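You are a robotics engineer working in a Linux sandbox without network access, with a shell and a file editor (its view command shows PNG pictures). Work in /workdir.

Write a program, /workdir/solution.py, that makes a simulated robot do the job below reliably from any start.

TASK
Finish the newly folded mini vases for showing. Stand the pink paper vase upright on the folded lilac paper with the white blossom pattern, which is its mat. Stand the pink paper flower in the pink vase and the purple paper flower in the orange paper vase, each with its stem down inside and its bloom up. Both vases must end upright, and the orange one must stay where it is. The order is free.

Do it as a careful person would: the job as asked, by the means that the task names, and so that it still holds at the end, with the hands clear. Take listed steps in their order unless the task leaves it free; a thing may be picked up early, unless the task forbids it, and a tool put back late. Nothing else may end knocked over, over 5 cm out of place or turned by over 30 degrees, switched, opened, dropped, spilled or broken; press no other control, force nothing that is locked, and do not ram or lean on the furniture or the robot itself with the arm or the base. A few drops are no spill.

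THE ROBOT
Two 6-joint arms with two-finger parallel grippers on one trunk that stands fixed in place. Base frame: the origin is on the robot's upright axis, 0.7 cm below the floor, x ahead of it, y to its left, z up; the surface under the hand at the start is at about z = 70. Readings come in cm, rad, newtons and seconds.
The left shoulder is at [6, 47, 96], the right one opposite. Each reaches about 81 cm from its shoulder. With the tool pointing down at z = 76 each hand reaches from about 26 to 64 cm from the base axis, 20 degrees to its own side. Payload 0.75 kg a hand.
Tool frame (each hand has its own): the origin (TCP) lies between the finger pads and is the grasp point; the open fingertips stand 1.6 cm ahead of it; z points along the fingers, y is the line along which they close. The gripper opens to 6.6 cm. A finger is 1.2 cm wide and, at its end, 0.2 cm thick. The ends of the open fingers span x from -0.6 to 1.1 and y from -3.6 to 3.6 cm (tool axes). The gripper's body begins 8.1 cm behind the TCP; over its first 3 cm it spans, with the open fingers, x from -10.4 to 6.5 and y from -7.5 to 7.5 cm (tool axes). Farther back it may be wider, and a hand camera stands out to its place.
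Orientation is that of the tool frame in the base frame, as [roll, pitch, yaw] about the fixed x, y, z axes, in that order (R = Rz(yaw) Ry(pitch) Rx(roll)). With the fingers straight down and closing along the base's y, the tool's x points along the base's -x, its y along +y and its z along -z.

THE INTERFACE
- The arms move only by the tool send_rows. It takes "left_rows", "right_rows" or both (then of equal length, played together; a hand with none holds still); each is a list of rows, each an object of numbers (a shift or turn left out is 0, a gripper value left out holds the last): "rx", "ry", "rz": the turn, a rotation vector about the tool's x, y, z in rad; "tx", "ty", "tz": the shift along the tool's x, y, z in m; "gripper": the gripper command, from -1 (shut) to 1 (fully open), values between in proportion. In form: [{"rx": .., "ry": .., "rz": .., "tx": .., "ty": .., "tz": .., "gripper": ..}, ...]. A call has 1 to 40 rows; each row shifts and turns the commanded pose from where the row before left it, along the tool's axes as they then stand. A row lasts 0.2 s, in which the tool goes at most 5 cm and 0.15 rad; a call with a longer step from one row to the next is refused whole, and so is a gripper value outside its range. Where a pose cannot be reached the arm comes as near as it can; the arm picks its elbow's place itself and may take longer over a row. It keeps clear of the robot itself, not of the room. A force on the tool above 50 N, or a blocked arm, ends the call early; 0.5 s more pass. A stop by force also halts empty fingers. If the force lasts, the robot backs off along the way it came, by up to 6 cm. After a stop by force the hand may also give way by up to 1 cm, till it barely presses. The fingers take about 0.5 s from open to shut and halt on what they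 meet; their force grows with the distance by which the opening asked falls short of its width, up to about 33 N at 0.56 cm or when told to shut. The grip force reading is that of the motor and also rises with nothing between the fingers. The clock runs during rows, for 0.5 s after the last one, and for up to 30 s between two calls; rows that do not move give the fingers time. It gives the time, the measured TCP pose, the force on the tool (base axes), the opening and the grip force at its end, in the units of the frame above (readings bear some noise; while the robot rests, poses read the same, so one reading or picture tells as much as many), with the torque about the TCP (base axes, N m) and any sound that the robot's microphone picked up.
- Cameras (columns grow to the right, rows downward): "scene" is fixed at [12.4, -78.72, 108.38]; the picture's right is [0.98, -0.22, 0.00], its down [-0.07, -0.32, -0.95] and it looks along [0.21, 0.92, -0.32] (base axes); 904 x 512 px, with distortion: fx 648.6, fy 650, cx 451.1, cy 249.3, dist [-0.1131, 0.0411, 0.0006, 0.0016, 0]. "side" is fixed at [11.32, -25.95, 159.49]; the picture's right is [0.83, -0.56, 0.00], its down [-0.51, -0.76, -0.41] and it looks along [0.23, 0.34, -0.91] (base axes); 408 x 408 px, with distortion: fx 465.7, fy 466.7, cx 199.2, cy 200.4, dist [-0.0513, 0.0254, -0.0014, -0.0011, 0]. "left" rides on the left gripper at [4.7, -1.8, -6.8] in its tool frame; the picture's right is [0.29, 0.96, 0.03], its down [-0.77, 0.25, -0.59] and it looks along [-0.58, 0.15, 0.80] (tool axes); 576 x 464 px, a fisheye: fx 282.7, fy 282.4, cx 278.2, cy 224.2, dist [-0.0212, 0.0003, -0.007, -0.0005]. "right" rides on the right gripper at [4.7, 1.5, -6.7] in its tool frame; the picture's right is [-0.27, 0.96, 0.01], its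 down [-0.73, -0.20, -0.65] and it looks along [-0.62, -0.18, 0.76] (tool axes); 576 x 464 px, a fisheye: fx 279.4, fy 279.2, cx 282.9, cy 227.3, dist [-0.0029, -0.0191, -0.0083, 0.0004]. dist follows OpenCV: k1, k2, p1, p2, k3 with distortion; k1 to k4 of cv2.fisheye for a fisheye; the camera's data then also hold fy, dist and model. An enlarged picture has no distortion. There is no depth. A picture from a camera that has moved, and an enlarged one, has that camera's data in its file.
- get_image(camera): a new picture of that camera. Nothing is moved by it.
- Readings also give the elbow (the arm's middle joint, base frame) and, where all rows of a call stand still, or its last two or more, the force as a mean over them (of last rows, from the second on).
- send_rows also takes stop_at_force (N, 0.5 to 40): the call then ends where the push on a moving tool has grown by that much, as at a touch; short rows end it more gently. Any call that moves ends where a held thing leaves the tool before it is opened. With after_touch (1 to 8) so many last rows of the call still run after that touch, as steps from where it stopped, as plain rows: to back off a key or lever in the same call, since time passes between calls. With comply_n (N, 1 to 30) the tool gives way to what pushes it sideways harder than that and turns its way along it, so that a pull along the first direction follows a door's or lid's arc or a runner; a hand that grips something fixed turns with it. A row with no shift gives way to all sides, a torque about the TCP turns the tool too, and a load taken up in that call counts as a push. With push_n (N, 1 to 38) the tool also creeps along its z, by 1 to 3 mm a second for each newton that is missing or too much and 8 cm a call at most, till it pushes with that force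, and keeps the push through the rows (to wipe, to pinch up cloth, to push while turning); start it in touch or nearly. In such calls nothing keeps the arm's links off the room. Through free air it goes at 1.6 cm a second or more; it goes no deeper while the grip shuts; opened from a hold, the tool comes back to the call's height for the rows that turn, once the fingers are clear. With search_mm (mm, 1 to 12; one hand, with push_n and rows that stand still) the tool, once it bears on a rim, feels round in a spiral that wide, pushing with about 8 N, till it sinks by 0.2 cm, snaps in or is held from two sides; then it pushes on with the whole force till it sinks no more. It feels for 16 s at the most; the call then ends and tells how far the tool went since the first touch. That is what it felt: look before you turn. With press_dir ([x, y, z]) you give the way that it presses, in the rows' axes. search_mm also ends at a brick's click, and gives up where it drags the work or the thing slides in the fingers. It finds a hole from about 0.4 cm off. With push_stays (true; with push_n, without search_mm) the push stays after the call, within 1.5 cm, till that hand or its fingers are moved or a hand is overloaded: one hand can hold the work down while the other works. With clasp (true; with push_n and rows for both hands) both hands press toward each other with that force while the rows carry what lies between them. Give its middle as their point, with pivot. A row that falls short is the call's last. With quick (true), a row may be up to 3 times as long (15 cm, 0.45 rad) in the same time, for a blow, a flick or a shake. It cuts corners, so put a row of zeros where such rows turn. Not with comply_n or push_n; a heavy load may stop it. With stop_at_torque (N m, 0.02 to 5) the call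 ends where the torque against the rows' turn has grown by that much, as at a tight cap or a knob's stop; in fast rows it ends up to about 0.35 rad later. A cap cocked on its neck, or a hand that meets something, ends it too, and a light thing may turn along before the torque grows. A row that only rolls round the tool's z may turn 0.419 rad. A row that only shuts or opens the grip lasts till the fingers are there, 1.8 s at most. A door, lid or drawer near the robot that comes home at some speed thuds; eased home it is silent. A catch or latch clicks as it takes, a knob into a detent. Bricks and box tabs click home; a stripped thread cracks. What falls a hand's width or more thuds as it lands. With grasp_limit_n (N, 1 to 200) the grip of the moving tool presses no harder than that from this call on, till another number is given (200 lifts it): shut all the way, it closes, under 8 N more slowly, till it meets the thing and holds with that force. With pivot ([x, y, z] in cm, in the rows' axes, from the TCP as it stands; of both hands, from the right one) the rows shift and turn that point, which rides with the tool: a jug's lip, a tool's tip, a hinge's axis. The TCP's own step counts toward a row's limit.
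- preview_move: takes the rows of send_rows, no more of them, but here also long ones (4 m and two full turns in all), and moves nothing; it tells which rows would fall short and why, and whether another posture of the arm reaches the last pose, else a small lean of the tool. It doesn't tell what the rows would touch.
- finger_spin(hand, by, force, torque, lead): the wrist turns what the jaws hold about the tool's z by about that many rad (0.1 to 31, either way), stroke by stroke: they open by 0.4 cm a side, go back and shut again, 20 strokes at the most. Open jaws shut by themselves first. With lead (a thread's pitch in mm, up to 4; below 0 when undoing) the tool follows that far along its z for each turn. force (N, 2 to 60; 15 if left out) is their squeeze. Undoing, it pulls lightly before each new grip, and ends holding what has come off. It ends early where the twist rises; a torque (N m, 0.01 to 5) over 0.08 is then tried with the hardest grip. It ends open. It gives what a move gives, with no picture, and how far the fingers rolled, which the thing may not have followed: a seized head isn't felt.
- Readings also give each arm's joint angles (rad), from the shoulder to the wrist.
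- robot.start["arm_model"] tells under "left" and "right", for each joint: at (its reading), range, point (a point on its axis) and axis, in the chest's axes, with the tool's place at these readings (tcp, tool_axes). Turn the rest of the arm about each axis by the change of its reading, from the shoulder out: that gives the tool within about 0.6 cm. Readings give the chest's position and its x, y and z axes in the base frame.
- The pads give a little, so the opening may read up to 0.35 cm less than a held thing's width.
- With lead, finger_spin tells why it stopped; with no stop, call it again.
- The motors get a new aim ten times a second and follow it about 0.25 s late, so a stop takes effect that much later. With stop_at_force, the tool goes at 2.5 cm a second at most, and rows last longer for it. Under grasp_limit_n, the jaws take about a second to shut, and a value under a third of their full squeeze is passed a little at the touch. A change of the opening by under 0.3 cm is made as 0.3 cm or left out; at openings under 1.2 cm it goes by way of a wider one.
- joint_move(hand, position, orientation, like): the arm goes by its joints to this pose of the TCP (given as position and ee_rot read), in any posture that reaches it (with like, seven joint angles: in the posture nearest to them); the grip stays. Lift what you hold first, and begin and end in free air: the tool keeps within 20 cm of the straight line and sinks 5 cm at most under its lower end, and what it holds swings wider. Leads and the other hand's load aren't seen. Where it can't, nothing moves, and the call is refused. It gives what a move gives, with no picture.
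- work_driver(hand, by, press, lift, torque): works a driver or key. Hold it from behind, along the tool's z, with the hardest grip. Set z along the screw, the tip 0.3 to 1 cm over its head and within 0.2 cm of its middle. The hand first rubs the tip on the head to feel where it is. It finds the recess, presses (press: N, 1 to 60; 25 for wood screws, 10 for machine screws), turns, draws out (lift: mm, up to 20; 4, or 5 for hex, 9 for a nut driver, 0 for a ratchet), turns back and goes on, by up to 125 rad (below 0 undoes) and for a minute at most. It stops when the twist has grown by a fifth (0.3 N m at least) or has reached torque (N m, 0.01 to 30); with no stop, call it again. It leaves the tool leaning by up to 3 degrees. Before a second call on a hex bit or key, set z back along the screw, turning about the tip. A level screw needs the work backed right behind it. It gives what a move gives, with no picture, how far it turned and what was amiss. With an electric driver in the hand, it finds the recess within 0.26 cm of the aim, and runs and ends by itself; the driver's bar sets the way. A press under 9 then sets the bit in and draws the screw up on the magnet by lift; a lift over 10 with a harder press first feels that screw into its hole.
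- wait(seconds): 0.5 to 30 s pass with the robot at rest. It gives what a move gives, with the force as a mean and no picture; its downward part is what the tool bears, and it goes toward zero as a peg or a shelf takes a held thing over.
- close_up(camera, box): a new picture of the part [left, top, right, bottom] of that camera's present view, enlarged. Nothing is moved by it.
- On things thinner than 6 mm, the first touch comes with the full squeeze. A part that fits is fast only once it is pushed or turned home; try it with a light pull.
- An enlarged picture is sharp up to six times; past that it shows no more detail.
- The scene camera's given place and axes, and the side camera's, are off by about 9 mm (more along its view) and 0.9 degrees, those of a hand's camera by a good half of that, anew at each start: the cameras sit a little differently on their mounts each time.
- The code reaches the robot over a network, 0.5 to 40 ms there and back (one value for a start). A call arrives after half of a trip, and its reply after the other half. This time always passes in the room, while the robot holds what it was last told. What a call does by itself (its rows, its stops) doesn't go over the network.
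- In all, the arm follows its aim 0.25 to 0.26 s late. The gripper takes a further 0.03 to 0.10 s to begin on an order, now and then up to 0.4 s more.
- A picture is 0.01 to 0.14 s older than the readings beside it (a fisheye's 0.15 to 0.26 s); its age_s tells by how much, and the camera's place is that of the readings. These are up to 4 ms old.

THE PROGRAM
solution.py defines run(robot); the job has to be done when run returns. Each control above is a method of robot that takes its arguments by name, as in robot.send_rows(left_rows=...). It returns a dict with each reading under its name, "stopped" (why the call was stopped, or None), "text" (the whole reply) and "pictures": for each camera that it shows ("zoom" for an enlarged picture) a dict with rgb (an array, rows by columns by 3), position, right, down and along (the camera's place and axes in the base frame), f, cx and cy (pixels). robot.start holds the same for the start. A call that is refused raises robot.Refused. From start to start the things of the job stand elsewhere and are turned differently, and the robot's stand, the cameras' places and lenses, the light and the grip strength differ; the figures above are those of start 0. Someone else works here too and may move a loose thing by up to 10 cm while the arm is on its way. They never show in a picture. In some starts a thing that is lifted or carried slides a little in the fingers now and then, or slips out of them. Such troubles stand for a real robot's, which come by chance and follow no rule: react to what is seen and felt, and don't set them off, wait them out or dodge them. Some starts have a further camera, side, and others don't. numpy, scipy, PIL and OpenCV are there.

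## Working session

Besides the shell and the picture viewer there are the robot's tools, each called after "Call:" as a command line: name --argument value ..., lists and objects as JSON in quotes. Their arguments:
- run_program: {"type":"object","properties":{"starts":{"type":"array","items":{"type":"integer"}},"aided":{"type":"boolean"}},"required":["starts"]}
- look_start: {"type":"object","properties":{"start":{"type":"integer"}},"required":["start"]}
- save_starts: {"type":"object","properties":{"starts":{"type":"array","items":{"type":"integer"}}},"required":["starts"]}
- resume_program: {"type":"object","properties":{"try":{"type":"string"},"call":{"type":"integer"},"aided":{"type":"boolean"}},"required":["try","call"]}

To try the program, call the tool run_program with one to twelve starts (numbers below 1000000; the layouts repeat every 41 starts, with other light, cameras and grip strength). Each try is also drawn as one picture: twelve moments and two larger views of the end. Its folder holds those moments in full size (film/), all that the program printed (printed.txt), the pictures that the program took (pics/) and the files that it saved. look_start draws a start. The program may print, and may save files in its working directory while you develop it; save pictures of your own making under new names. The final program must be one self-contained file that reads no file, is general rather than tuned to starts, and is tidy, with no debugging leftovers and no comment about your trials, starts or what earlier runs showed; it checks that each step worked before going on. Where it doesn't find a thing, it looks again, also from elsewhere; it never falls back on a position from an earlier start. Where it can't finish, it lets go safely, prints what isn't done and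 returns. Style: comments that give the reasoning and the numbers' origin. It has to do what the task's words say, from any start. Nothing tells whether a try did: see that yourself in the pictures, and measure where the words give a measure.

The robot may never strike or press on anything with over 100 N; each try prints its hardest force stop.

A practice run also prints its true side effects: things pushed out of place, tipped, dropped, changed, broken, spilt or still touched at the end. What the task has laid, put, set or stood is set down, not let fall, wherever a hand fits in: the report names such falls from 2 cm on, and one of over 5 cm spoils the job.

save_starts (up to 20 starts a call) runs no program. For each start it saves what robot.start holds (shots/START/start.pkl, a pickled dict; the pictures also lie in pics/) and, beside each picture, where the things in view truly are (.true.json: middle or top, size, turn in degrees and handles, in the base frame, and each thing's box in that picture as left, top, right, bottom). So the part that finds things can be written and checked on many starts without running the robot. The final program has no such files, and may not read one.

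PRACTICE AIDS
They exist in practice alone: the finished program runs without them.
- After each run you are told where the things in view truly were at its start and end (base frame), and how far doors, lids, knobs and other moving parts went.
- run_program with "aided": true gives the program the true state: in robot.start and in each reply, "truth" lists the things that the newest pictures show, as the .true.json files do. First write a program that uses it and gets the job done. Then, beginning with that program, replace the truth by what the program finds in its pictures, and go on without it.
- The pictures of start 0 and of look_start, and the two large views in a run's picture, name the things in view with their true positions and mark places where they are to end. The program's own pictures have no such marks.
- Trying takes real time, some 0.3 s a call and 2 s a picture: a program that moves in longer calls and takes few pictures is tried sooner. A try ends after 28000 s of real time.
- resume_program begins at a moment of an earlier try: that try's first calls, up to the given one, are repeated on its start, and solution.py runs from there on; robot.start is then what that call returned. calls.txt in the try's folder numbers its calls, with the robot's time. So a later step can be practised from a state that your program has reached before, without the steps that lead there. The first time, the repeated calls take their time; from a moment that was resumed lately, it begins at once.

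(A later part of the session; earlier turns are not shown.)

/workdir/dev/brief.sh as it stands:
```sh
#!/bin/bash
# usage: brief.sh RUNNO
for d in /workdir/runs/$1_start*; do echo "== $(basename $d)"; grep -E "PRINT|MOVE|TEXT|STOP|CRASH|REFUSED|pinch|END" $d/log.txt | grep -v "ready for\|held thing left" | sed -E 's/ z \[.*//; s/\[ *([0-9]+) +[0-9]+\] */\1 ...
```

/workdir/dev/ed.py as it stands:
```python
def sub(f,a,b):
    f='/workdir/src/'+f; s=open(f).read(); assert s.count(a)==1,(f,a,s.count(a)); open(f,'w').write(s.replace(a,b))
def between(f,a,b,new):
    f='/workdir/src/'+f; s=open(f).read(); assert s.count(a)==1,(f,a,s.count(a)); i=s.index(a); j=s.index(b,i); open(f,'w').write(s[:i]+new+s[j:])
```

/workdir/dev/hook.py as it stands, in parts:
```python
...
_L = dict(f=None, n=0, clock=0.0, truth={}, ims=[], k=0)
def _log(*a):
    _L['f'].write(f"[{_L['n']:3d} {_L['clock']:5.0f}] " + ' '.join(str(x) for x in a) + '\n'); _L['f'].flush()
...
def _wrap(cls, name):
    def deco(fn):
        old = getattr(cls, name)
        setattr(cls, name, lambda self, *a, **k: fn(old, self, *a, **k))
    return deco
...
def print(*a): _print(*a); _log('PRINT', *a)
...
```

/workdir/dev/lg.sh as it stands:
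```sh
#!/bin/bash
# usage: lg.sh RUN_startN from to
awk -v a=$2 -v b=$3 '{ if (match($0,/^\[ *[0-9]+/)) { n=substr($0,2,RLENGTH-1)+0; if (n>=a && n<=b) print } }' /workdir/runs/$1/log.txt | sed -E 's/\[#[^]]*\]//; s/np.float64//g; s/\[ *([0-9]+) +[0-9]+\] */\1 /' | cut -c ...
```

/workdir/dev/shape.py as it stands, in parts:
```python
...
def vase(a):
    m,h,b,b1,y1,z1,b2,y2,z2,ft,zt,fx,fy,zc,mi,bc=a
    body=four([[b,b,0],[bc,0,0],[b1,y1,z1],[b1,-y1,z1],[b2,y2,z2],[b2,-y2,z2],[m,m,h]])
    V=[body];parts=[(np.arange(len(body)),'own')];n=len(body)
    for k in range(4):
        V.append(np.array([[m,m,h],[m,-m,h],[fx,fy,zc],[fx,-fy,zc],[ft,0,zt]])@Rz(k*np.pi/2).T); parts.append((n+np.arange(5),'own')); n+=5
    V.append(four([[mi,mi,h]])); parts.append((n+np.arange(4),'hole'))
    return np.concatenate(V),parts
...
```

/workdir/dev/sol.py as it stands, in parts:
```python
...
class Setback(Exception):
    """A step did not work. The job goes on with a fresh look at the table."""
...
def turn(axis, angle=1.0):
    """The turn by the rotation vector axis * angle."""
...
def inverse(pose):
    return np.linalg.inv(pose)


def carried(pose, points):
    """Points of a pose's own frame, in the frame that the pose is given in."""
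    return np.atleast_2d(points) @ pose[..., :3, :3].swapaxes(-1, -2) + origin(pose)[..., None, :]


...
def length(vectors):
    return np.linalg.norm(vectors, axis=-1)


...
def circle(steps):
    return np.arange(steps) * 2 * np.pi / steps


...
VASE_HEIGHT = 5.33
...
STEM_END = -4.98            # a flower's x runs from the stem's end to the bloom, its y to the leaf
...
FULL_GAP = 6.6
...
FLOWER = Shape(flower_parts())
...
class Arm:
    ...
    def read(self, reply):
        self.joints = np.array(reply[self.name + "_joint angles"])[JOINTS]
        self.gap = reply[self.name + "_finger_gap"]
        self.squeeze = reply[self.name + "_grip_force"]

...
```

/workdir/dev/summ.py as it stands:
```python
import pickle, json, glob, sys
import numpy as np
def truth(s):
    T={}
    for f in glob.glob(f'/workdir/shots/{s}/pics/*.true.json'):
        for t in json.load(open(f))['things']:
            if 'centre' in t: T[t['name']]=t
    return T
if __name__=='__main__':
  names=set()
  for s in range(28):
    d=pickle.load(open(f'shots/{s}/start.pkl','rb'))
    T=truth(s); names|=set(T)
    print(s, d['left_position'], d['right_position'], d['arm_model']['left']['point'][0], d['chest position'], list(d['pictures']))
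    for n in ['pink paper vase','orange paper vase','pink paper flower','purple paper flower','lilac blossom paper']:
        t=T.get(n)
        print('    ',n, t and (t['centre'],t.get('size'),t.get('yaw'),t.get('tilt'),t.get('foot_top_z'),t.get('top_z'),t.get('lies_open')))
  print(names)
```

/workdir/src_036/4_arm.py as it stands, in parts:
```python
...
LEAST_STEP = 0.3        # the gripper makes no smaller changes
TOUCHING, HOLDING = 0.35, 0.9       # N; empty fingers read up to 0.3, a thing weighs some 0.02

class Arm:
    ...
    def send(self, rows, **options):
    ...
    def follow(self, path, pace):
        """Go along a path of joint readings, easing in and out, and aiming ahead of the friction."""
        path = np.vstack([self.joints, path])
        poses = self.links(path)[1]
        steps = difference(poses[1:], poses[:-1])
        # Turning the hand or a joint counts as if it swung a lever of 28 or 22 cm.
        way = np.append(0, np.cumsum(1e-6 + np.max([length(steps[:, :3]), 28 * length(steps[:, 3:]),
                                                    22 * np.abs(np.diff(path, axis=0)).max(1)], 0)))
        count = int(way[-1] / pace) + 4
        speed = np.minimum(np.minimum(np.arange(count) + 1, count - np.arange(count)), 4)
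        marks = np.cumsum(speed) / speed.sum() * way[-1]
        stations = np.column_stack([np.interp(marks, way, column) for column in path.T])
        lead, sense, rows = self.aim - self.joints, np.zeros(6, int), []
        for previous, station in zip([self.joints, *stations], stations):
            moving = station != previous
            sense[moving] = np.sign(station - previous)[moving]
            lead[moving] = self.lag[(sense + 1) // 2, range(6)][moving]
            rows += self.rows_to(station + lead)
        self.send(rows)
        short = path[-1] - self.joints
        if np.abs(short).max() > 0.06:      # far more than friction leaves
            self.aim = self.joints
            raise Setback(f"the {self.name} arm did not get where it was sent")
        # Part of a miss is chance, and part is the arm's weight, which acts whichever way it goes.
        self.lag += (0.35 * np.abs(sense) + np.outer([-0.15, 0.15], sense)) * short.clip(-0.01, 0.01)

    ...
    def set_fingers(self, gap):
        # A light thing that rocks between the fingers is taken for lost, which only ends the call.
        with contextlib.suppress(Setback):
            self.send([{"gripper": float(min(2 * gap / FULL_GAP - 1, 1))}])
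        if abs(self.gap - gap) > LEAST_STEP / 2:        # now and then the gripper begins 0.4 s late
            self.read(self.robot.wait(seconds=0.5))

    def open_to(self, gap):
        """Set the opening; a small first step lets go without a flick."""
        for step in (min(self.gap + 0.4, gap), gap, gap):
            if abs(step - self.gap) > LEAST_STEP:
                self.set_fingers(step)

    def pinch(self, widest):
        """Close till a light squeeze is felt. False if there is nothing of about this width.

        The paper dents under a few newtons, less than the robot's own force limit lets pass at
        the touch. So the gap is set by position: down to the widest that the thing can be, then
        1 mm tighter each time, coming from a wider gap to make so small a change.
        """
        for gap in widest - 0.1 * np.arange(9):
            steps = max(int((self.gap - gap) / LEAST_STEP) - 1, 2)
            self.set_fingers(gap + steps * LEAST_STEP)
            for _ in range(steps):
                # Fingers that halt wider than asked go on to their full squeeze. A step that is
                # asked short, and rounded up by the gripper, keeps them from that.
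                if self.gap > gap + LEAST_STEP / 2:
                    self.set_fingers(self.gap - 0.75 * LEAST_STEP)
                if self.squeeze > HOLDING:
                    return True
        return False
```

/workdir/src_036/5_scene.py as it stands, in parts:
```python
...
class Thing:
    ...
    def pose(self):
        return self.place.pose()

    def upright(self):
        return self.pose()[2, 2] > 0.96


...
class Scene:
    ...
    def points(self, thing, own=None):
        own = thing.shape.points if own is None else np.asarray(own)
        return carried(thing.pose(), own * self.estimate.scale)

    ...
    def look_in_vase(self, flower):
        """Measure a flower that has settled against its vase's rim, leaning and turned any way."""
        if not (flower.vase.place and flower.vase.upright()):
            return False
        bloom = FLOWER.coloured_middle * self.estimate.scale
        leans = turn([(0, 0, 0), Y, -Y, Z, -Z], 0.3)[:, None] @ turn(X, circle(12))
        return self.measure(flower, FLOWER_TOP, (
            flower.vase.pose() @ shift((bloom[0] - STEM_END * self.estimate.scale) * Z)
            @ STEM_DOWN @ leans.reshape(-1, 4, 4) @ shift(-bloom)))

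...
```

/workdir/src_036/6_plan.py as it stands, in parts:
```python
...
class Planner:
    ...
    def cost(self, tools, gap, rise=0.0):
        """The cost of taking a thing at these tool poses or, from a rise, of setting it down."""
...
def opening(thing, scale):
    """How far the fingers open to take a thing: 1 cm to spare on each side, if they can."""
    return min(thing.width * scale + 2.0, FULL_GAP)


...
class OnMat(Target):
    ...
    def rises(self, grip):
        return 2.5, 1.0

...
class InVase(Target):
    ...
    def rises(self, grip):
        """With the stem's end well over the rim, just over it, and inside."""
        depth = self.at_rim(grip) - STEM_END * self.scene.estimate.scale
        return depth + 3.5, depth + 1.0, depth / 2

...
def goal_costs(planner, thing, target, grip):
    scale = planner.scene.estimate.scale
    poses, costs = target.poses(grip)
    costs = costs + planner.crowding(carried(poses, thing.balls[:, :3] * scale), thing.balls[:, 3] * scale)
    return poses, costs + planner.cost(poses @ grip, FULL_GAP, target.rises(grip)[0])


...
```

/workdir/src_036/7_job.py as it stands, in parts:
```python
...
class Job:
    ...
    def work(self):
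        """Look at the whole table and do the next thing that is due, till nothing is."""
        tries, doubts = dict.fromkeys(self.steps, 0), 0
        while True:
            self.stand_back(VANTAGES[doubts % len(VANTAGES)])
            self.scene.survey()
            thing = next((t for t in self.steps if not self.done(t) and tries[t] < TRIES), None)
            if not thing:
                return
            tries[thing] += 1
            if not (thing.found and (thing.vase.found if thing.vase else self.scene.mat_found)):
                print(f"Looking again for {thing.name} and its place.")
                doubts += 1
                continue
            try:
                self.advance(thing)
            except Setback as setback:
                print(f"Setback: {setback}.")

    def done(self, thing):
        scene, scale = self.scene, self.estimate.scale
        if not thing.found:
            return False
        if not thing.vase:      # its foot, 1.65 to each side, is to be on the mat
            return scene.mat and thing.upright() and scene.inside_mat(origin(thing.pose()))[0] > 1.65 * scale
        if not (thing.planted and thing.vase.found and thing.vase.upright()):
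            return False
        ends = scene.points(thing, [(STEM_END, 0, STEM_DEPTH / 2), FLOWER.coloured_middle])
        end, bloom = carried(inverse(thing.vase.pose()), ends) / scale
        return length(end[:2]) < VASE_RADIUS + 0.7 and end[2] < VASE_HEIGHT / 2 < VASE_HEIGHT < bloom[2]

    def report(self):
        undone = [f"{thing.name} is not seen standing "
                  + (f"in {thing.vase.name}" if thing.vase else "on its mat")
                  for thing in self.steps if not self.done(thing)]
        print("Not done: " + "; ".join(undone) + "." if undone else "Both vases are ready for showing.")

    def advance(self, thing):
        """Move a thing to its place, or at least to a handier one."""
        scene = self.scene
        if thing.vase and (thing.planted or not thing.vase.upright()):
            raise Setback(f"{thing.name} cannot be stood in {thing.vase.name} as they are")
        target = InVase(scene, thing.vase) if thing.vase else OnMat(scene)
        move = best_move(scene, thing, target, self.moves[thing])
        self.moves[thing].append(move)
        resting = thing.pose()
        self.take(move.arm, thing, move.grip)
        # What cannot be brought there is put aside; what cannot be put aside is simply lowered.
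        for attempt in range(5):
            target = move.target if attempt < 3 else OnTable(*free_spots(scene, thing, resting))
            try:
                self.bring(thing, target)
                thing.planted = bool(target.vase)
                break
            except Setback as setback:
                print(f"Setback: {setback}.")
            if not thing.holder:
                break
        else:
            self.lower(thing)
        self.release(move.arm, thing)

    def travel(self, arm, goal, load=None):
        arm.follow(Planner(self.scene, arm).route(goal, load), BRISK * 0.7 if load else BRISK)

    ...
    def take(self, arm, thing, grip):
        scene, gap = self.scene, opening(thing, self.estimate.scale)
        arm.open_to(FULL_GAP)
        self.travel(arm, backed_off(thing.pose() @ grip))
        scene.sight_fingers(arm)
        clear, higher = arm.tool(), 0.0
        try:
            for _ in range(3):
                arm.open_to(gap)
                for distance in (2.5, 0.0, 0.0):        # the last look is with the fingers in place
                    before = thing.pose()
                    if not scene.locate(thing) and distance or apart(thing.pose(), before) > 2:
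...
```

```bash
cd /workdir && PYTHONPATH=dev python - <<'E'
from ed import *
sub('4_arm.py','''        self.send(rows)
        short''','''        self.send(rows + [{"tx": 0.0}])     # without a still row, the rest of the way comes in the next call
        short''')
between('4_arm.py','    def open_to(self, gap):','    def pinch','''    def open_to(self, gap):
        """Set the opening; a small first step lets go without a flick."""
        for step in (min(self.gap + LOOSE, gap), gap, gap):
            if abs(step - self.gap) > LEAST_STEP:
                self.set_fingers(step)

''')
sub('4_arm.py','''TOUCHING, HOLDING''','''LOOSE = 0.6             # opening by this much sets a held thing free
TOUCHING, HOLDING''')
sub('5_scene.py','''        leans = turn([(0, 0, 0), Y, -Y, Z, -Z], 0.3)[:, None] @ turn(X, circle(12))''',
'''        leans = turn([(0, 0, 0), Y, -Y, Z, -Z, 2 * Z, -2 * Z], 0.27)[:, None] @ turn(X, circle(12))''')
between('7_job.py','        ends = scene.points(thing, [(STEM_END','    def report','''        # At rest, only a stem in the vase holds the bloom up there, leaning by 35 degrees at most.
        bloom = carried(inverse(thing.vase.pose()), scene.points(thing, FLOWER.coloured_middle))[0] / scale
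        return length(bloom[:2]) < 3.7 and VASE_HEIGHT + 1 < bloom[2] < VASE_HEIGHT + 4.5

''')
sub('7_job.py','''        arm.open_to(FULL_GAP)
        for goal in (withdrawn''','''        # A bloom may come to lean on a finger. Opening wide would then drag it and the vase along.
        arm.open_to(arm.gap + LOOSE if thing.planted else opening(thing, self.estimate.scale))
        for goal in (withdrawn''')
sub('6_plan.py','planner.cost(poses @ grip, FULL_GAP, target.rises(grip)[0])','planner.cost(poses @ grip, opening(thing, scale), target.rises(grip)[0])')
sub('7_job.py','''            if not (thing.found and (thing.vase.found if thing.vase else self.scene.mat_found)):
''','''            place_found = thing.vase.found if thing.vase else self.scene.mat_found
            if thing.planted or not (thing.found and place_found):
''')
sub('7_job.py','''        if thing.vase and (thing.planted or not thing.vase.upright()):
            raise Setback(f"{thing.name} cannot be stood in {thing.vase.name} as they are")
''','''        if thing.vase and not thing.vase.upright():
            raise Setback(f"{thing.vase.name} is not upright")
''')
sub('7_job.py','''                with contextlib.suppress(Setback):
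                    self.travel(arm, goal)
''','''                with contextlib.suppress(Setback):
                    self.travel(arm, goal)
                    arm.open_to(FULL_GAP)       # the hand's camera looks through between the fingers
''')
E
cat >> dev/hook.py <<'E'
def _state(thing):
    return _L['truth'].get(thing.vase.name[4:].replace(' ', ' paper ')), _L['truth'].get(thing.name[4:].replace(' ', ' paper '))
@_wrap(Job, 'release')
def _(old, self, arm, thing):
    if not thing.planted or not all(_state(thing)): return old(self, arm, thing)
    v0, f0 = _state(thing); r = old(self, arm, thing); v, f = _state(thing)
    _log(f"PRINT REL v{v['tilt']}/{length(np.subtract(v['centre'], v0['centre'])):.1f} f{f['tilt']}/z{f['foot_top_z'][0] - v0['foot_top_z'][0]:.1f}"); return r
E
sed -i 's/s\/ True\/\/.*| cut/s\/ True\/\/; s\/ d -?[0-9.]+\/\/; s\/ cost\/\/; s\/p [^ ]+ \/p \/; s\/ (InVase|OnMat)\/\/'"'"' | cut/' dev/brief.sh; dev/brief.sh 036 | head -2; dev/mk.sh dev/hook.py
```

```text
== 036_start11
28 pink vase left 0.3|66 p 4.00:1.4 low 0.65|126 pink flower left 0.2|159 p 1.54:4.3 low 0.04|209 REL a v2/0.0 f80/z1.8 v2/0.1 f80/z-0.6 v2/0.0 f80/z-0.6|230 purple flower left 0.6|262 p 1.61:1.6 low 0.31|312 REL b v0/0.0 f76/z1.2 v0/0.1 f63/z-0.1 v0/0.1 f63/z-0.1|333 END real 501 cpu 50|
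1545 dev/sol.py
```

Call:
run_program --starts '[18,19,20,22,23,24,25,26,27,28,29,30]' --aided true

```text
start 18: the program ran to its end; ended at 380 s after 403 calls; force stops 0; side effects: none; picture: runs/039_start18/film.png
truly, at the start (base frame, cm): pink paper vase middle [62.0, -16.4, 81.1], turned -38.0 degrees; lilac blossom paper middle [69.6, -19.5, 78.3], its own corners [[74.2, -12.2, 78.1], [72.5, -27.7, 78.1], [72.5, -27.7, 78.1], [74.2, -12.2, 78.1]], 51% lying open; purple paper flower middle [38.3, 12.6, 78.7], turned -167.0 degrees; orange paper vase top [65.6, 10.5, 78.3], turned 86.0 degrees; pink paper flower middle [53.7, -24.2, 78.7], turned -32.0 degrees; pink paper vase top [62.0, -16.4, 78.3], turned -38.0 degrees; orange paper vase middle [65.6, 10.5, 81.1], turned 86.0 degrees; cotton swab middle [75.2, 2.1, 82.2], turned -73.0 degrees; cotton swab middle [75.3, 1.6, 82.6], turned -47.0 degrees; cotton swab middle [75.4, 3.0, 82.1], turned -164.0 degrees; cotton swab middle [75.5, 2.7, 82.1], turned -46.0 degrees; cotton swab middle [75.4, 2.0, 82.2], turned -116.0 degrees; cotton swab middle [75.4, 1.8, 82.2], turned 0.0 degrees; cotton swab middle [75.7, 2.4, 82.2], turned -132.0 degrees; cotton swab middle [75.6, 1.5, 82.0], turned -156.0 degrees
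truly, at the end (base frame, cm): pink paper vase middle [69.4, -19.4, 81.2], turned -66.0 degrees; lilac blossom paper middle [69.6, -19.5, 78.2], its own corners [[74.1, -12.2, 78.1], [72.5, -27.7, 78.1], [72.5, -27.7, 78.2], [74.1, -12.2, 78.2]], 51% lying open; purple paper flower middle [66.1, 11.2, 83.3], turned 44.0 degrees; orange paper vase top [65.7, 10.6, 78.3], turned 83.0 degrees; pink paper flower middle [70.1, -19.4, 83.6], turned -14.0 degrees; pink paper vase top [69.3, -19.4, 78.4], turned -66.0 degrees
Setback: the purple flower is no longer where it was.
Both vases are ready for showing.

start 19: the program ran to its end; ended at 316 s after 338 calls; force stops 0; side effects: none; picture: runs/039_start19/film.png
truly, at the start (base frame, cm): pink paper vase middle [40.4, 0.9, 74.6], turned 146.0 degrees; lilac blossom paper middle [53.2, 2.6, 72.0], its own corners [[57.0, 9.7, 71.9], [56.3, -4.7, 71.9], [56.3, -4.7, 71.9], [57.0, 9.7, 71.9]], 51% lying open; purple paper flower middle [34.0, 29.4, 72.5], turned -154.0 degrees; orange paper vase top [50.3, 13.7, 72.1], turned -75.0 degrees; pink paper flower middle [35.1, -19.2, 72.5], turned -11.0 degrees; pink paper vase top [40.4, 0.9, 72.1], turned 146.0 degrees; orange paper vase middle [50.3, 13.7, 74.6], turned -75.0 degrees; cotton swab middle [61.4, 18.4, 75.8], turned -144.0 degrees; cotton swab middle [61.3, 19.3, 75.7], turned -113.0 degrees; cotton swab middle [61.3, 18.6, 75.6], turned 163.0 degrees; cotton swab middle [61.8, 18.6, 75.6], turned -125.0 degrees; cotton swab middle [61.9, 19.1, 75.8], turned -173.0 degrees; cotton swab middle [61.9, 18.9, 75.7], turned -170.0 degrees; cotton swab middle [61.8, 18.4, 75.5], turned -131.0 degrees; cotton swab middle [62.2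, 18.4, 75.8], turned -141.0 degrees; cotton swab middle [62.2, 18.6, 75.7], turned 175.0 degrees
truly, at the end (base frame, cm): pink paper vase middle [53.1, 2.5, 74.8], turned 177.0 degrees; lilac blossom paper middle [53.3, 2.6, 72.0], its own corners [[57.1, 9.6, 71.9], [56.3, -4.7, 71.9], [56.3, -4.7, 72.0], [57.1, 9.6, 72.0]], 51% lying open; purple paper flower middle [50.8, 14.0, 77.1], turned 21.0 degrees; orange paper vase top [50.4, 13.7, 72.1], turned -75.0 degrees; pink paper flower middle [53.7, 2.8, 76.9], turned 34.0 degrees; pink paper vase top [53.0, 2.5, 72.2], turned 177.0 degrees; wooden plaque middle [39.2, -40.9, 72.1], turned -133.0 degrees; bone folder middle [42.3, -29.5, 72.2], turned -151.0 degrees; red origami paper middle [50.0, 47.1, 71.9], its own corners [[42.7, 54.1, 71.9], [43.0, 39.7, 72.2], [57.4, 40.0, 71.9], [57.1, 54.4, 72.2]], 100% lying open; orange paper vase middle [50.4, 13.7, 74.6], turned -75.0 degrees; wooden plaque middle [39.8, -51.5, 72.1], turned -81.0 degrees
Both vases are ready for showing.

start 20: the program ran to its end; ended at 367 s after 414 calls; force stops 0; side effects: none; picture: runs/039_start20/film.png
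truly, at the start (base frame, cm): pink paper vase middle [51.9, -29.6, 82.2], turned 162.0 degrees; lilac blossom paper middle [65.2, -16.7, 79.4], its own corners [[69.0, -8.9, 79.2], [69.0, -24.6, 79.2], [69.0, -24.6, 79.3], [69.0, -8.9, 79.3]], 51% lying open; purple paper flower middle [35.4, 11.4, 79.8], turned 17.0 degrees; orange paper vase top [64.4, 7.2, 79.4], turned 26.0 degrees; pink paper flower middle [66.5, -33.1, 79.8], turned 66.0 degrees; pink paper vase top [51.9, -29.6, 79.4], turned 162.0 degrees; orange paper vase middle [64.4, 7.2, 82.2], turned 26.0 degrees; cotton swab middle [72.3, -0.1, 83.5], turned -67.0 degrees; cotton swab middle [72.3, 0.4, 83.1], turned -93.0 degrees; cotton swab middle [72.4, 0.0, 83.2], turned -20.0 degrees; cotton swab middle [72.5, 0.2, 83.1], turned -136.0 degrees; cotton swab middle [72.6, -0.3, 83.0], turned -176.0 degrees; cotton swab middle [72.8, 1.2, 83.1], turned 176.0 degrees; cotton swab middle [72.8, 0.9, 83.1], turned -66.0 degrees; cotton swab middle [72.9, 0.4, 83.2], turned -152.0 degrees; cotton swab middle [73.4, 0.3, 83.2], turned -96.0 degrees
truly, at the end (base frame, cm): pink paper vase middle [64.9, -16.3, 82.3], turned -120.0 degrees; lilac blossom paper middle [65.2, -16.7, 79.3], its own corners [[69.0, -8.9, 79.2], [69.0, -24.6, 79.2], [69.0, -24.6, 79.3], [69.0, -8.9, 79.3]], 51% lying open; purple paper flower middle [65.3, 7.4, 84.4], turned -11.0 degrees; orange paper vase top [64.5, 7.4, 79.4], turned 28.0 degrees; pink paper flower middle [65.0, -15.4, 84.5], turned 92.0 degrees; pink paper vase top [64.9, -16.3, 79.5], turned -120.0 degrees; red origami paper middle [59.4, 31.6, 79.2], its own corners [[51.0, 38.9, 79.2], [52.1, 23.2, 79.6], [67.8, 24.3, 79.2], [66.7, 40.0, 79.6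]], 100% lying open; bone folder middle [57.0, -47.3, 79.6], turned -14.0 degrees
Both vases are ready for showing.

start 22: the program ran to its end; ended at 286 s after 314 calls; force stops 0; side effects: none; picture: runs/039_start22/film.png
truly, at the start (base frame, cm): pink paper vase middle [38.9, -1.4, 81.7], turned -140.0 degrees; lilac blossom paper middle [63.3, -16.3, 78.8], its own corners [[67.1, -8.3, 78.6], [67.2, -24.2, 78.6], [67.2, -24.2, 78.6], [67.0, -8.3, 78.6]], 51% lying open; purple paper flower middle [27.5, 16.0, 79.2], turned 161.0 degrees; orange paper vase top [43.9, 13.0, 78.8], turned 90.0 degrees; pink paper flower middle [30.3, -14.3, 79.2], turned -11.0 degrees; pink paper vase top [38.9, -1.4, 78.8], turned -140.0 degrees; orange paper vase middle [43.9, 13.0, 81.7], turned 90.0 degrees
truly, at the end (base frame, cm): pink paper vase middle [63.2, -16.0, 81.8], turned 151.0 degrees; lilac blossom paper middle [63.3, -16.3, 78.7], its own corners [[67.1, -8.3, 78.6], [67.2, -24.2, 78.6], [67.2, -24.2, 78.7], [67.1, -8.3, 78.7]], 51% lying open; purple paper flower middle [43.3, 12.5, 84.5], turned -112.0 degrees; orange paper vase top [43.9, 13.0, 78.8], turned 90.0 degrees; pink paper flower middle [63.0, -15.3, 84.1], turned 102.0 degrees; pink paper vase top [63.2, -16.0, 78.9], turned 151.0 degrees; orange paper vase middle [43.9, 13.0, 81.7], turned 90.0 degrees; red origami paper middle [57.0, 32.3, 78.6], its own corners [[48.5, 39.5, 78.6], [49.8, 23.7, 79.0], [65.5, 25.0, 78.6], [64.3, 40.8, 78.9]], 100% lying open
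Both vases are ready for showing.

start 23: the program ran to its end; ended at 320 s after 337 calls; force stops 0; side effects: none; picture: runs/039_start23/film.png
truly, at the start (base frame, cm): pink paper vase middle [46.1, -1.6, 82.4], turned -142.0 degrees; lilac blossom paper middle [68.3, -15.5, 79.4], its own corners [[72.8, -7.8, 79.3], [71.5, -23.7, 79.3], [71.5, -23.7, 79.3], [72.7, -7.8, 79.3]], 51% lying open; purple paper flower middle [49.5, 17.5, 79.9], turned -155.0 degrees; orange paper vase top [59.7, 6.3, 79.5], turned 45.0 degrees; pink paper flower middle [48.2, -12.9, 79.9], turned -115.0 degrees; pink paper vase top [46.1, -1.6, 79.5], turned -142.0 degrees; orange paper vase middle [59.7, 6.3, 82.4], turned 45.0 degrees; cotton swab middle [72.0, 4.8, 83.3], turned -102.0 degrees; cotton swab middle [72.4, 5.6, 83.3], turned 12.0 degrees; cotton swab middle [72.3, 4.8, 83.3], turned 17.0 degrees; cotton swab middle [72.7, 4.8, 83.4], turned -70.0 degrees; cotton swab middle [72.9, 5.8, 83.3], turned -4.0 degrees; cotton swab middle [72.7, 4.2, 83.3], turned -10.0 degrees
truly, at the end (base frame, cm): pink paper vase middle [68.1, -15.3, 82.5], turned -93.0 degrees; lilac blossom paper middle [68.3, -15.5, 79.3], its own corners [[72.7, -7.8, 79.3], [71.4, -23.8, 79.3], [71.4, -23.8, 79.3], [72.7, -7.8, 79.3]], 51% lying open; purple paper flower middle [59.6, 5.4, 84.9], turned -95.0 degrees; orange paper vase top [59.7, 6.0, 79.5], turned 46.0 degrees; pink paper flower middle [68.7, -15.4, 85.3], turned -2.0 degrees; pink paper vase top [68.0, -15.3, 79.6], turned -93.0 degrees
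Both vases are ready for showing.

start 24: the program ran to its end; ended at 701 s after 725 calls; force stops 0; side effects: none; picture: runs/039_start24/film.png
truly, at the start (base frame, cm): pink paper vase middle [54.0, -28.8, 81.4], turned -109.0 degrees; lilac blossom paper middle [67.8, -16.5, 78.7], its own corners [[72.3, -9.1, 78.6], [70.7, -24.7, 78.6], [70.7, -24.7, 78.6], [72.3, -9.1, 78.6]], 51% lying open; purple paper flower middle [54.4, -1.6, 79.1], turned 61.0 degrees; orange paper vase top [69.4, 14.3, 78.8], turned -63.0 degrees; pink paper flower middle [48.7, -25.9, 79.1], turned 68.0 degrees; pink paper vase top [54.0, -28.8, 78.8], turned -109.0 degrees; bone folder middle [58.3, -40.5, 78.9], turned -12.0 degrees; orange paper vase middle [69.4, 14.3, 81.4], turned -63.0 degrees; wooden plaque middle [47.9, -61.3, 78.8], turned -112.0 degrees; red origami paper middle [66.8, 32.0, 78.6], its own corners [[59.2, 40.1, 78.6], [58.7, 24.4, 78.9], [74.4, 23.9, 78.6], [74.9, 39.5, 78.9]], 100% lying open
truly, at the end (base frame, cm): pink paper vase middle [67.5, -15.7, 81.5], turned -5.0 degrees; lilac blossom paper middle [67.8, -16.5, 78.7], its own corners [[72.3, -9.1, 78.6], [70.7, -24.7, 78.6], [70.7, -24.7, 78.6], [72.3, -9.1, 78.6]], 51% lying open; purple paper flower middle [70.0, 14.8, 83.4], turned 55.0 degrees; orange paper vase top [69.4, 14.3, 78.8], turned -63.0 degrees; pink paper flower middle [68.3, -15.3, 83.5], turned 26.0 degrees; pink paper vase top [67.4, -15.7, 78.9], turned -5.0 degrees; bone folder middle [58.3, -40.5, 78.9], turned -12.0 degrees; wooden plaque middle [47.9, -61.3, 78.8], turned -112.0 degrees
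Setback: no clear way for the left arm.
Setback: no clear way for the left arm.
Setback: no clear way for the left arm.
Setback: no clear way for the left arm.
Setback: no clear way for the left arm.
Setback: the left arm did not get where it was sent.
Setback: no clear way for the left arm.
Setback: no clear way for the left arm.
Setback: no clear way for the left arm.
Both vases are ready for showing.

start 25: the program ran to its end; ended at 331 s after 370 calls; force stops 0; side effects: none; picture: runs/039_start25/film.png
truly, at the start (base frame, cm): pink paper vase middle [24.4, -84.4, 79.2], turned -37.0 degrees; lilac blossom paper middle [31.2, -105.5, 76.6], its own corners [[39.1, -108.7, 76.4], [23.7, -109.7, 76.4], [23.7, -109.7, 76.5], [39.1, -108.7, 76.5]], 51% lying open; purple paper flower middle [39.7, -72.5, 77.0], turned 14.0 degrees; orange paper vase top [38.6, -92.7, 76.6], turned -60.0 degrees; pink paper flower middle [10.2, -84.4, 77.0], turned -104.0 degrees; pink paper vase top [24.4, -84.4, 76.6], turned -37.0 degrees
truly, at the end (base frame, cm): pink paper vase middle [31.4, -105.2, 79.3], turned 89.0 degrees; lilac blossom paper middle [31.2, -105.5, 76.5], its own corners [[39.1, -108.8, 76.4], [23.7, -109.7, 76.4], [23.7, -109.7, 76.5], [39.1, -108.8, 76.5]], 51% lying open; purple paper flower middle [39.0, -92.2, 81.4], turned 35.0 degrees; orange paper vase top [38.6, -92.7, 76.6], turned -60.0 degrees; pink paper flower middle [31.5, -105.7, 81.7], turned -85.0 degrees; pink paper vase top [31.4, -105.0, 76.8], turned 89.0 degrees; orange paper vase middle [38.6, -92.7, 79.2], turned -60.0 degrees; bone folder middle [5.3, -103.5, 76.8], turned -46.0 degrees
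truly, parts that move: ink pad lid turns from 0 (shut) to 120 (open) degrees: -0 at the start, -0 to -0 on the way, -0 at the end
Setback: the pink flower is no longer where it was.
Both vases are ready for showing.

start 26: the program ran to its end; ended at 332 s after 383 calls; force stops 0; side effects: none; picture: runs/039_start26/film.png
truly, at the start (base frame, cm): pink paper vase middle [53.5, 9.3, 84.1], turned -18.0 degrees; lilac blossom paper middle [67.6, 13.0, 81.2], its own corners [[71.0, 21.2, 81.0], [71.9, 5.2, 81.0], [71.9, 5.2, 81.1], [70.9, 21.2, 81.1]], 51% lying open; purple paper flower middle [28.4, 35.7, 81.7], turned 18.0 degrees; orange paper vase top [64.0, 32.6, 81.2], turned -58.0 degrees; pink paper flower middle [49.6, -4.6, 81.7], turned 165.0 degrees; pink paper vase top [53.5, 9.3, 81.2], turned -18.0 degrees; orange paper vase middle [64.0, 32.6, 84.1], turned -58.0 degrees; cotton swab middle [70.2, 34.1, 84.6], turned -167.0 degrees; cotton swab middle [70.3, 33.9, 84.8], turned -114.0 degrees; cotton swab middle [70.6, 34.3, 84.7], turned -95.0 degrees; cotton swab middle [70.6, 34.6, 84.8], turned -140.0 degrees
truly, at the end (base frame, cm): pink paper vase middle [67.1, 12.7, 84.3], turned 19.0 degrees; lilac blossom paper middle [67.7, 12.9, 81.2], its own corners [[71.0, 21.2, 81.1], [72.0, 5.2, 81.0], [72.0, 5.2, 81.1], [71.0, 21.1, 81.7]], 51% lying open; purple paper flower middle [64.3, 32.8, 86.9], turned 35.0 degrees; orange paper vase top [63.9, 32.5, 81.2], turned -58.0 degrees; pink paper flower middle [67.5, 12.6, 86.9], turned -27.0 degrees; pink paper vase top [67.3, 12.8, 81.4], turned 19.0 degrees; orange paper vase middle [63.9, 32.5, 84.1], turned -58.0 degrees
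Setback: the purple flower is no longer where it was.
Both vases are ready for showing.

start 27: the program ran to its end; ended at 384 s after 419 calls; force stops 0; side effects: none; picture: runs/039_start27/film.png
truly, at the start (base frame, cm): pink paper vase middle [30.5, -8.3, 72.6], turned 150.0 degrees; lilac blossom paper middle [49.8, -4.4, 70.3], its own corners [[52.8, 2.8, 70.1], [53.7, -11.3, 70.1], [53.6, -11.3, 70.2], [52.8, 2.8, 70.2]], 51% lying open; purple paper flower middle [22.5, 4.4, 70.6], turned -26.0 degrees; orange paper vase top [49.9, 5.0, 70.3], turned 90.0 degrees; pink paper flower middle [50.1, -19.3, 70.6], turned 14.0 degrees; pink paper vase top [30.5, -8.3, 70.3], turned 150.0 degrees; bone folder middle [45.1, -29.4, 70.4], turned -28.0 degrees; yellow paper cube figure middle [64.5, -21.4, 71.4], turned -105.0 degrees; red paper cube figure middle [66.0, -14.2, 71.3], turned -27.0 degrees; orange paper vase middle [49.9, 5.0, 72.6], turned 90.0 degrees; eraser middle [56.1, -44.0, 70.6], turned -76.0 degrees; black felt pen cap middle [61.9, -40.4, 70.7], turned -81.0 degrees; wooden plaque middle [41.4, -47.9, 70.3], turned -38.0 degrees; cotton swab middle [58.1, 11.4, 74.4], turned -30.0 degrees; cotton swab middle [57.9, 11.7, 74.0], turned -55.0 degrees; cotton swab middle [57.8, 12.6, 73.9], turned -147.0 degrees
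truly, at the end (base frame, cm): pink paper vase middle [49.4, -4.2, 72.8], turned 63.0 degrees; lilac blossom paper middle [49.7, -4.5, 70.2], its own corners [[52.7, 2.8, 70.1], [53.5, -11.4, 70.1], [53.5, -11.4, 70.2], [52.7, 2.8, 70.2]], 53% lying open; purple paper flower middle [50.4, 5.4, 74.5], turned 39.0 degrees; orange paper vase top [49.9, 5.0, 70.3], turned 91.0 degrees; pink paper flower middle [50.0, -4.1, 74.7], turned 11.0 degrees; pink paper vase top [49.3, -4.2, 70.4], turned 63.0 degrees; bone folder middle [45.1, -29.4, 70.4], turned -28.0 degrees; red origami paper middle [42.1, 38.7, 70.2], its own corners [[34.2, 44.9, 70.1], [36.0, 30.8, 70.5], [50.0, 32.6, 70.1], [48.2, 46.6, 70.5]], 100% lying open; wooden plaque middle [41.4, -47.9, 70.3], turned -38.0 degrees
Both vases are ready for showing.

start 28: the program ran to its end; ended at 277 s after 323 calls; force stops 0; side effects: none; picture: runs/039_start28/film.png
truly, at the start (base frame, cm): pink paper vase middle [33.6, -1.0, 71.3], turned -167.0 degrees; lilac blossom paper middle [51.7, -5.5, 68.8], its own corners [[55.4, 1.3, 68.7], [54.7, -12.6, 68.7], [54.6, -12.6, 68.7], [55.4, 1.3, 68.7]], 51% lying open; purple paper flower middle [25.1, 9.5, 69.2], turned -22.0 degrees; orange paper vase top [42.9, 8.9, 68.8], turned -58.0 degrees; pink paper flower middle [26.6, -14.3, 69.2], turned 11.0 degrees; pink paper vase top [33.6, -1.0, 68.8], turned -167.0 degrees; bone folder middle [46.1, -26.6, 68.9], turned -20.0 degrees; orange paper vase middle [42.9, 8.9, 71.3], turned -58.0 degrees; cotton swab middle [55.3, 16.2, 72.8], turned -26.0 degrees; cotton swab middle [55.0, 16.6, 72.4], turned -51.0 degrees; cotton swab middle [54.9, 17.4, 72.4], turned -142.0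 degrees; cotton swab middle [55.1, 17.2, 72.4], turned -24.0 degrees; cotton swab middle [55.3, 16.6, 72.4], turned -94.0 degrees; cotton swab middle [55.4, 16.4, 72.4], turned 22.0 degrees; cotton swab middle [55.4, 17.0, 72.5], turned -110.0 degrees; cotton swab middle [55.7, 16.9, 72.4], turned -108.0 degrees
truly, at the end (base frame, cm): pink paper vase middle [51.2, -2.9, 71.4], turned 162.0 degrees; lilac blossom paper middle [51.7, -5.5, 68.7], its own corners [[55.4, 1.3, 68.7], [54.7, -12.6, 68.7], [54.7, -12.6, 68.8], [55.4, 1.3, 68.7]], 51% lying open; purple paper flower middle [44.0, 8.9, 73.3], turned 0.0 degrees; orange paper vase top [43.4, 8.8, 68.8], turned -53.0 degrees; pink paper flower middle [50.8, -2.4, 73.4], turned 123.0 degrees; pink paper vase top [51.2, -3.0, 68.9], turned 162.0 degrees; wooden plaque middle [35.2, -46.9, 68.9], turned -51.0 degrees; bone folder middle [46.1, -26.6, 68.9], turned -20.0 degrees
truly, parts that move: ink pad lid turns from 0 (shut) to 120 (open) degrees: -0 at the start, -0 to -0 on the way, -0 at the end
Both vases are ready for showing.

start 29: the program ran to its end; ended at 318 s after 369 calls; force stops 0; side effects: none; picture: runs/039_start29/film.png
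truly, at the start (base frame, cm): pink paper vase middle [39.2, -6.6, 72.0], turned -133.0 degrees; lilac blossom paper middle [51.1, 1.1, 69.6], its own corners [[54.3, 8.1, 69.4], [54.6, -5.7, 69.4], [54.6, -5.7, 69.5], [54.3, 8.1, 69.5]], 51% lying open; purple paper flower middle [27.6, 7.7, 69.9], turned 177.0 degrees; orange paper vase top [40.1, 13.1, 69.6], turned -118.0 degrees; pink paper flower middle [34.9, -17.6, 69.9], turned 37.0 degrees; pink paper vase top [39.2, -6.6, 69.6], turned -133.0 degrees; orange paper vase middle [40.1, 13.1, 72.0], turned -118.0 degrees; cotton swab middle [50.3, 16.7, 72.6], turned -107.0 degrees; cotton swab middle [51.2, 16.1, 73.0], turned 10.0 degrees; cotton swab middle [50.5, 16.7, 72.6], turned 12.0 degrees; cotton swab middle [50.8, 16.2, 72.7], turned -15.0 degrees; cotton swab middle [51.0, 16.3, 72.7], turned -59.0 degrees; cotton swab middle [51.3, 17.0, 72.7], turned -87.0 degrees; cotton swab middle [51.5, 17.0, 72.7], turned -43.0 degrees; cotton swab middle [51.6, 16.3, 72.7], turned -46.0 degrees; cotton swab middle [51.4, 16.3, 72.6], turned -99.0 degrees
truly, at the end (base frame, cm): pink paper vase middle [51.0, 1.2, 72.2], turned -162.0 degrees; lilac blossom paper middle [51.1, 1.1, 69.5], its own corners [[54.3, 8.1, 69.4], [54.6, -5.7, 69.4], [54.6, -5.7, 69.5], [54.3, 8.1, 69.5]], 51% lying open; purple paper flower middle [40.0, 12.6, 74.3], turned -106.0 degrees; orange paper vase top [40.1, 13.1, 69.6], turned -118.0 degrees; pink paper flower middle [51.4, 1.6, 74.4], turned 39.0 degrees; pink paper vase top [50.9, 1.2, 69.7], turned -162.0 degrees; red origami paper middle [45.1, 43.4, 69.4], its own corners [[37.6, 49.7, 69.4], [38.9, 35.9, 69.7], [52.6, 37.1, 69.4], [51.4, 50.9, 69.7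]], 100% lying open; wooden plaque middle [38.4, -35.4, 69.6], turned -127.0 degrees; green origami paper middle [45.2, 62.3, 69.4], its own corners [[38.8, 69.6, 69.8], [37.8, 55.9, 69.4], [51.6, 55.0, 69.8], [52.5, 68.7, 69.4]], 100% lying open; bone folder middle [47.0, -22.8, 69.7], turned -1.0 degrees
Setback: the purple flower is no longer where it was.
Both vases are ready for showing.

start 30: the program ran to its end; ended at 313 s after 322 calls; force stops 0; side effects: none; picture: runs/039_start30/film.png
truly, at the start (base frame, cm): pink paper vase middle [45.4, 43.0, 82.9], turned -131.0 degrees; lilac blossom paper middle [68.2, 52.9, 79.9], its own corners [[71.5, 61.2, 79.7], [72.6, 45.2, 79.7], [72.6, 45.2, 79.8], [71.5, 61.2, 79.8]], 51% lying open; purple paper flower middle [42.8, 57.0, 80.4], turned 173.0 degrees; orange paper vase top [55.9, 55.1, 79.9], turned -164.0 degrees; pink paper flower middle [60.7, 33.9, 80.4], turned -62.0 degrees; pink paper vase top [45.4, 43.0, 79.9], turned -131.0 degrees; wooden plaque middle [55.8, 7.4, 79.9], turned -142.0 degrees; orange paper vase middle [55.9, 55.1, 82.9], turned -164.0 degrees; bone folder middle [59.6, 19.0, 80.0], turned 21.0 degrees; wooden plaque middle [58.6, -13.3, 79.9], turned -67.0 degrees
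truly, at the end (base frame, cm): pink paper vase middle [67.8, 52.9, 83.0], turned -13.0 degrees; lilac blossom paper middle [68.2, 52.9, 79.8], its own corners [[71.5, 61.1, 79.7], [72.5, 45.2, 79.7], [72.5, 45.1, 79.8], [71.5, 61.1, 79.8]], 51% lying open; purple paper flower middle [56.6, 54.5, 85.1], turned -41.0 degrees; orange paper vase top [56.0, 55.2, 79.9], turned -165.0 degrees; pink paper flower middle [68.4, 53.5, 85.3], turned 39.0 degrees; pink paper vase top [67.7, 52.9, 80.1], turned -13.0 degrees; orange paper vase middle [56.0, 55.2, 82.9], turned -165.0 degrees
Both vases are ready for showing.
```

```bash
cd /workdir && dev/brief.sh 039
```

```text
== 039_start18
25 pink vase right 2.3|78 p 3.70:1.0 low 0.94|137 pink flower right 1.0|172 p 1.59:1.2 low 0.31|215 REL v2/0.0 f62/z0.0|238 purple flower left 3.0|264 Setback: the purple flower is no longer where it was.|287 purple flower left 2.9|329 p 1.61:1.0 low 0.48|380 REL v0/0.1 f81/z-0.8|403 END real 685 cpu 62|
== 039_start19
28 pink vase right 1.2|68 p 3.97:1.9 low 0.72|124 pink flower right 0.4|162 p 1.56:2.2 low 0.40|204 REL v2/0.0 f72/z-0.4|227 purple flower left 0.3|265 p 1.56:2.6 low 0.37|315 REL v0/0.1 f70/z-0.1|338 END real 625 cpu 52|
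== 039_start20
26 pink vase right 0.1|76 p 3.83:1.9 low 1.04|132 pink flower right OnTable 3.5|178 p 1.23:1.2 low 0.49|217 pink flower right 0.0|251 p 1.58:2.3 low 0.18|294 REL v1/0.1 f103/z-0.8|317 purple flower left 0.2|352 p 1.59:1.4 low 0.16|391 REL v0/0.2 f80/z-0.8|414 END real 653 cpu 57|
== 039_start22
25 pink vase right 0.1|65 p 4.02:1.3 low 0.95|119 pink flower right 2.6|155 p 1.59:1.9 low 0.19|195 REL v1/0.1 f91/z-0.7|219 purple flower left 2.0|253 p 1.59:1.4 low 0.27|291 REL v0/0.1 f68/z0.0|314 END real 537 cpu 49|
== 039_start23
25 pink vase right 0.4|70 p 3.94:1.2 low 1.03|131 pink flower right 1.9|168 p 1.61:1.4 low 0.27|209 REL v2/0.1 f67/z0.2|232 purple flower left 2.6|269 p 1.59:1.8 low 0.32|314 REL v0/0.3 f72/z-0.6|337 END real 589 cpu 49|
== 039_start24
24 pink vase right 0.9|67 p 3.96:1.4 low 0.96|120 pink flower right 0.4|151 p 1.57:1.4 low 0.27|192 REL v3/0.1 f103/z-0.6|215 purple flower right OnTable 11.3|268 p 0.97:0.2 False low 0.30|310 p 1.51:1.4 low 0.17|348 purple flower left 8.9|393 p 1.54:1.8 low 0.15|403 Setback: no clear way for the left arm.|408 Setback: no clear way for the left arm.|413 Setback: no clear way for the left arm.|446 purple flower left 4.3|478 p 1.58:1.1 low 0.27|488 Setback: no clear way for the left arm.|493 Setback: no clear way for the left arm.|498 Setback: the left arm did not get where it was sent.|534 purple flower left 5.1|565 p 1.61:1.0 low 0.18|575 Setback: no clear way for the left arm.|580 Setback: no clear way for the left arm.|585 Setback: no clear way for the left arm.|617 purple flower left 4.5|657 p 1.54:3.6 low 0.17|702 REL v0/0.0 f101/z-0.8|725 END real 1091 cpu 96|
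== 039_start25
22 pink vase right 0.0|69 p 4.07:1.4 low 0.68|126 pink flower right 0.0|142 Setback: the pink flower is no longer where it was.|165 pink flower right 0.5|197 p 1.58:1.5 low 0.19|245 REL v3/0.0 f66/z0.1|268 purple flower right 0.2|307 p 1.58:1.6 low 0.11|347 REL v0/0.0 f95/z-0.6|370 END real 637 cpu 58|
== 039_start26
23 pink vase left 0.7|71 p 3.86:2.2 low 0.72|128 pink flower left 10.4|171 p 1.59:1.5 low 0.31|226 REL v5/0.1 f66/z0.1|249 purple flower left 0.0|267 Setback: the purple flower is no longer where it was.|290 purple flower left 2.8|323 p 1.59:1.6 low 0.22|360 REL v0/0.1 f69/z0.1|383 END real 654 cpu 58|
== 039_start27
26 pink vase right 0.2|63 p 4.03:2.5 low 0.45|124 pink flower right 7.8|164 p 1.57:1.9 low 0.37|213 REL v2/0.4 f71/z-0.4|236 purple flower left 0.3|263 p 2.99:1.0 low 0.17|319 p 0.94:0.1 False low 0.53|349 p 1.58:1.1 low 0.29|396 REL v0/0.0 f98/z-0.7|419 END real 670 cpu 56|
== 039_start28
25 pink vase right 0.9|78 p 3.55:2.3 low 0.70|129 pink flower right 0.3|159 p 1.55:1.3 low 0.21|206 REL v1/0.1 f76/z-0.6|230 purple flower left 0.2|262 p 1.56:2.3 low 0.08|300 REL v0/0.5 f77/z-0.7|323 END real 554 cpu 49|
== 039_start29
25 pink vase right 0.9|71 p 4.09:1.0 low 0.81|126 pink flower right 0.6|154 p 1.59:1.7 low 0.30|200 REL v2/0.0 f68/z-0.1|224 purple flower left OnTable 4.0|250 Setback: the purple flower is no longer where it was.|273 purple flower left 0.7|311 p 1.59:2.1 low 0.15|346 REL v0/0.0 f69/z0.0|369 END real 604 cpu 60|
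== 039_start30
24 pink vase left 0.2|58 p 4.09:1.1 low 0.93|117 pink flower left 1.7|153 p 1.56:3.4 low 0.19|188 REL v2/0.1 f64/z-0.2|211 purple flower left 0.8|249 p 1.59:1.6 low 0.07|298 REL v0/0.1 f103/z-0.8|322 END real 610 cpu 48|
```

```bash
cd /workdir && cp -r src src_039
python - <<'E'
import glob,re,sys,numpy as np
sys.path.insert(0,'dev')
from summ import truth
for run in ('031','032','036','039'):
    o=[]
    for d in sorted(glob.glob(f'runs/{run}_start*')):
        s=int(d.split('start')[1]); T=truth(s); f=T['pink paper flower']; sc=f['size'][0]/10; tz=f['foot_top_z'][0]
        L=open(d+'/log.txt').read()
        for c,m in (('pink',.1),('purple',0)):
            x=re.findall(c+r' flower planted True.* at (\[.*?\]) .*TRUE off (\[.*?\]) tilt (\d+)',L)
            if x: o.append(f"{(eval(x[-1][0])[2]-eval(x[-1][1])[2]-tz-m)/sc:.2f}/{x[-1][2]}")
    print(run,*o)
E
dev/lg.sh 039_start24 393 420 200; dev/lg.sh 039_start24 215 268 150 | tail -8; ls runs/039_start26/film | tail -3
```

```text
031 5.27/90 5.27/90 4.79/84 4.53/103 5.25/90 5.25/90
032 5.15/90 5.15/90 5.28/89 5.28/90 4.62/90 4.85/96 4.74/82 5.19/89 5.19/90 4.80/81 4.80/82 5.19/90 5.16/89 5.16/90 5.27/103 5.18/90 4.80/71 4.80/90 4.61/83 5.16/89 5.16/90
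036 4.62/80 4.81/63 5.04/67 4.71/107 4.76/72 4.57/81 4.86/69 5.05/68 4.62/82 4.62/103 4.53/79 4.53/80 4.55/103 4.64/97 4.61/103 4.71/73
039 4.78/62 4.60/81 4.76/72 5.05/70 4.60/103 4.60/80 4.58/91 5.00/68 5.08/67 4.83/72 4.67/103 4.67/101 5.00/66 4.81/95 5.00/66 5.09/69 4.79/71 4.68/98 4.70/76 4.70/77 5.00/68 5.00/69 4.66/72 4.58/103
393 pinch 1.85:0.0 1.58:0.8 1.77:0.0 1.54:1.8 True d -0.01 low 0.15
398 note purple flower held True  err scene:0.7 right:0.9 left:1.1 of 3 at [51.1, -7.3, 79.9] tilt 0 TRUE off [0.4, 0.0, -0.0] tilt 0 tip [-0.47, 0.17, 0.49] z [-0.63, -0.14, -0.76] F 1.7
402 note purple flower held True  err scene:0.9 right:0.8 left:1.5 side:2.5 of 4 at [51.1, -7.3, 79.9] tilt 0 TRUE off [0.4, 0.0, -0.0] tilt 0 tip [-0.48, 0.17, 0.48] z [-0.63, -0.14, -0.76] F 1.7
403 PRINT Setback: no clear way for the left arm.
407 note purple flower held True  err scene:1.1 right:1.2 left:2.0 side:4.8 of 4 at [51.0, -7.2, 91.2] tilt 2 TRUE off [0.3, 0.0, -0.0] tilt 2 tip [-0.5, 0.17, 0.52] z [-0.63, -0.14, -0.76] F 2.0
408 PRINT Setback: no clear way for the left arm.
412 note purple flower held True  err scene:1.1 right:1.6 left:1.6 side:4.1 of 4 at [51.0, -7.1, 92.3] tilt 2 TRUE off [0.3, -0.0, -0.1] tilt 2 tip [-0.5, 0.17, 0.48] z [-0.63, -0.14, -0.77] F 2.7
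413 PRINT Setback: no clear way for the left arm.
414 travel left [59.2, 4.4, 82.6] off [0.01, -0.29, 0.04] q [0.65, 0.92, 1.06, 0.23, 0.47, 2.83]
418 note purple flower held True  err scene:1.5 right:1.8 left:1.6 side:2.2 of 4 at [60.0, 3.8, 81.7] tilt 1 TRUE off [0.3, 0.1, -0.1] tilt 0 tip [-0.51, 0.18, 0.51] z [-0.62, -0.14, -0.77] F 2.4
420 settle 2 calls; off [0.02, -0.09, 0.06] F [7.3, -5.1, 3.2]
217 fingers #217:0.94/0.94 [(0.7)]
222 note purple flower True  err scene:0.5 right:2.5 left:1.1 side:1.2 of 4 at [54.9, -1.8, 79.1] tilt 0 TRUE off [0.5, -0.2, -0.0] tilt 0
223 settle 1 calls; off [-0.01, -0.05, 0.04] F [-15.9, -12.4, 4.7]
227 note purple flower True  err scene:0.4 right:5.2 left:1.0 side:3.2 of 4 at [54.8, -1.8, 79.1] tilt 0 TRUE off [0.4, -0.2, 0.0] tilt 0
228 settle 1 calls; off [0.06, 0.04, -0.04] F [-15.1, -11.5, 5.6]
232 note purple flower True  err scene:0.5 right:1.7 left:0.8 side:3.7 of 4 at [54.8, -1.7, 79.1] tilt 0 TRUE off [0.4, -0.1, 0.0] tilt 0
238 settle 6 calls; off [0.0, 0.11, 0.09] F [-1.3, -0.6, -5.7]
268 pinch 1.24:0.1 0.97:0.3 1.18:0.1 0.97:0.2 False d 0.01 low 0.30
09_242s.png
10_282s.png
11_332s.png
```

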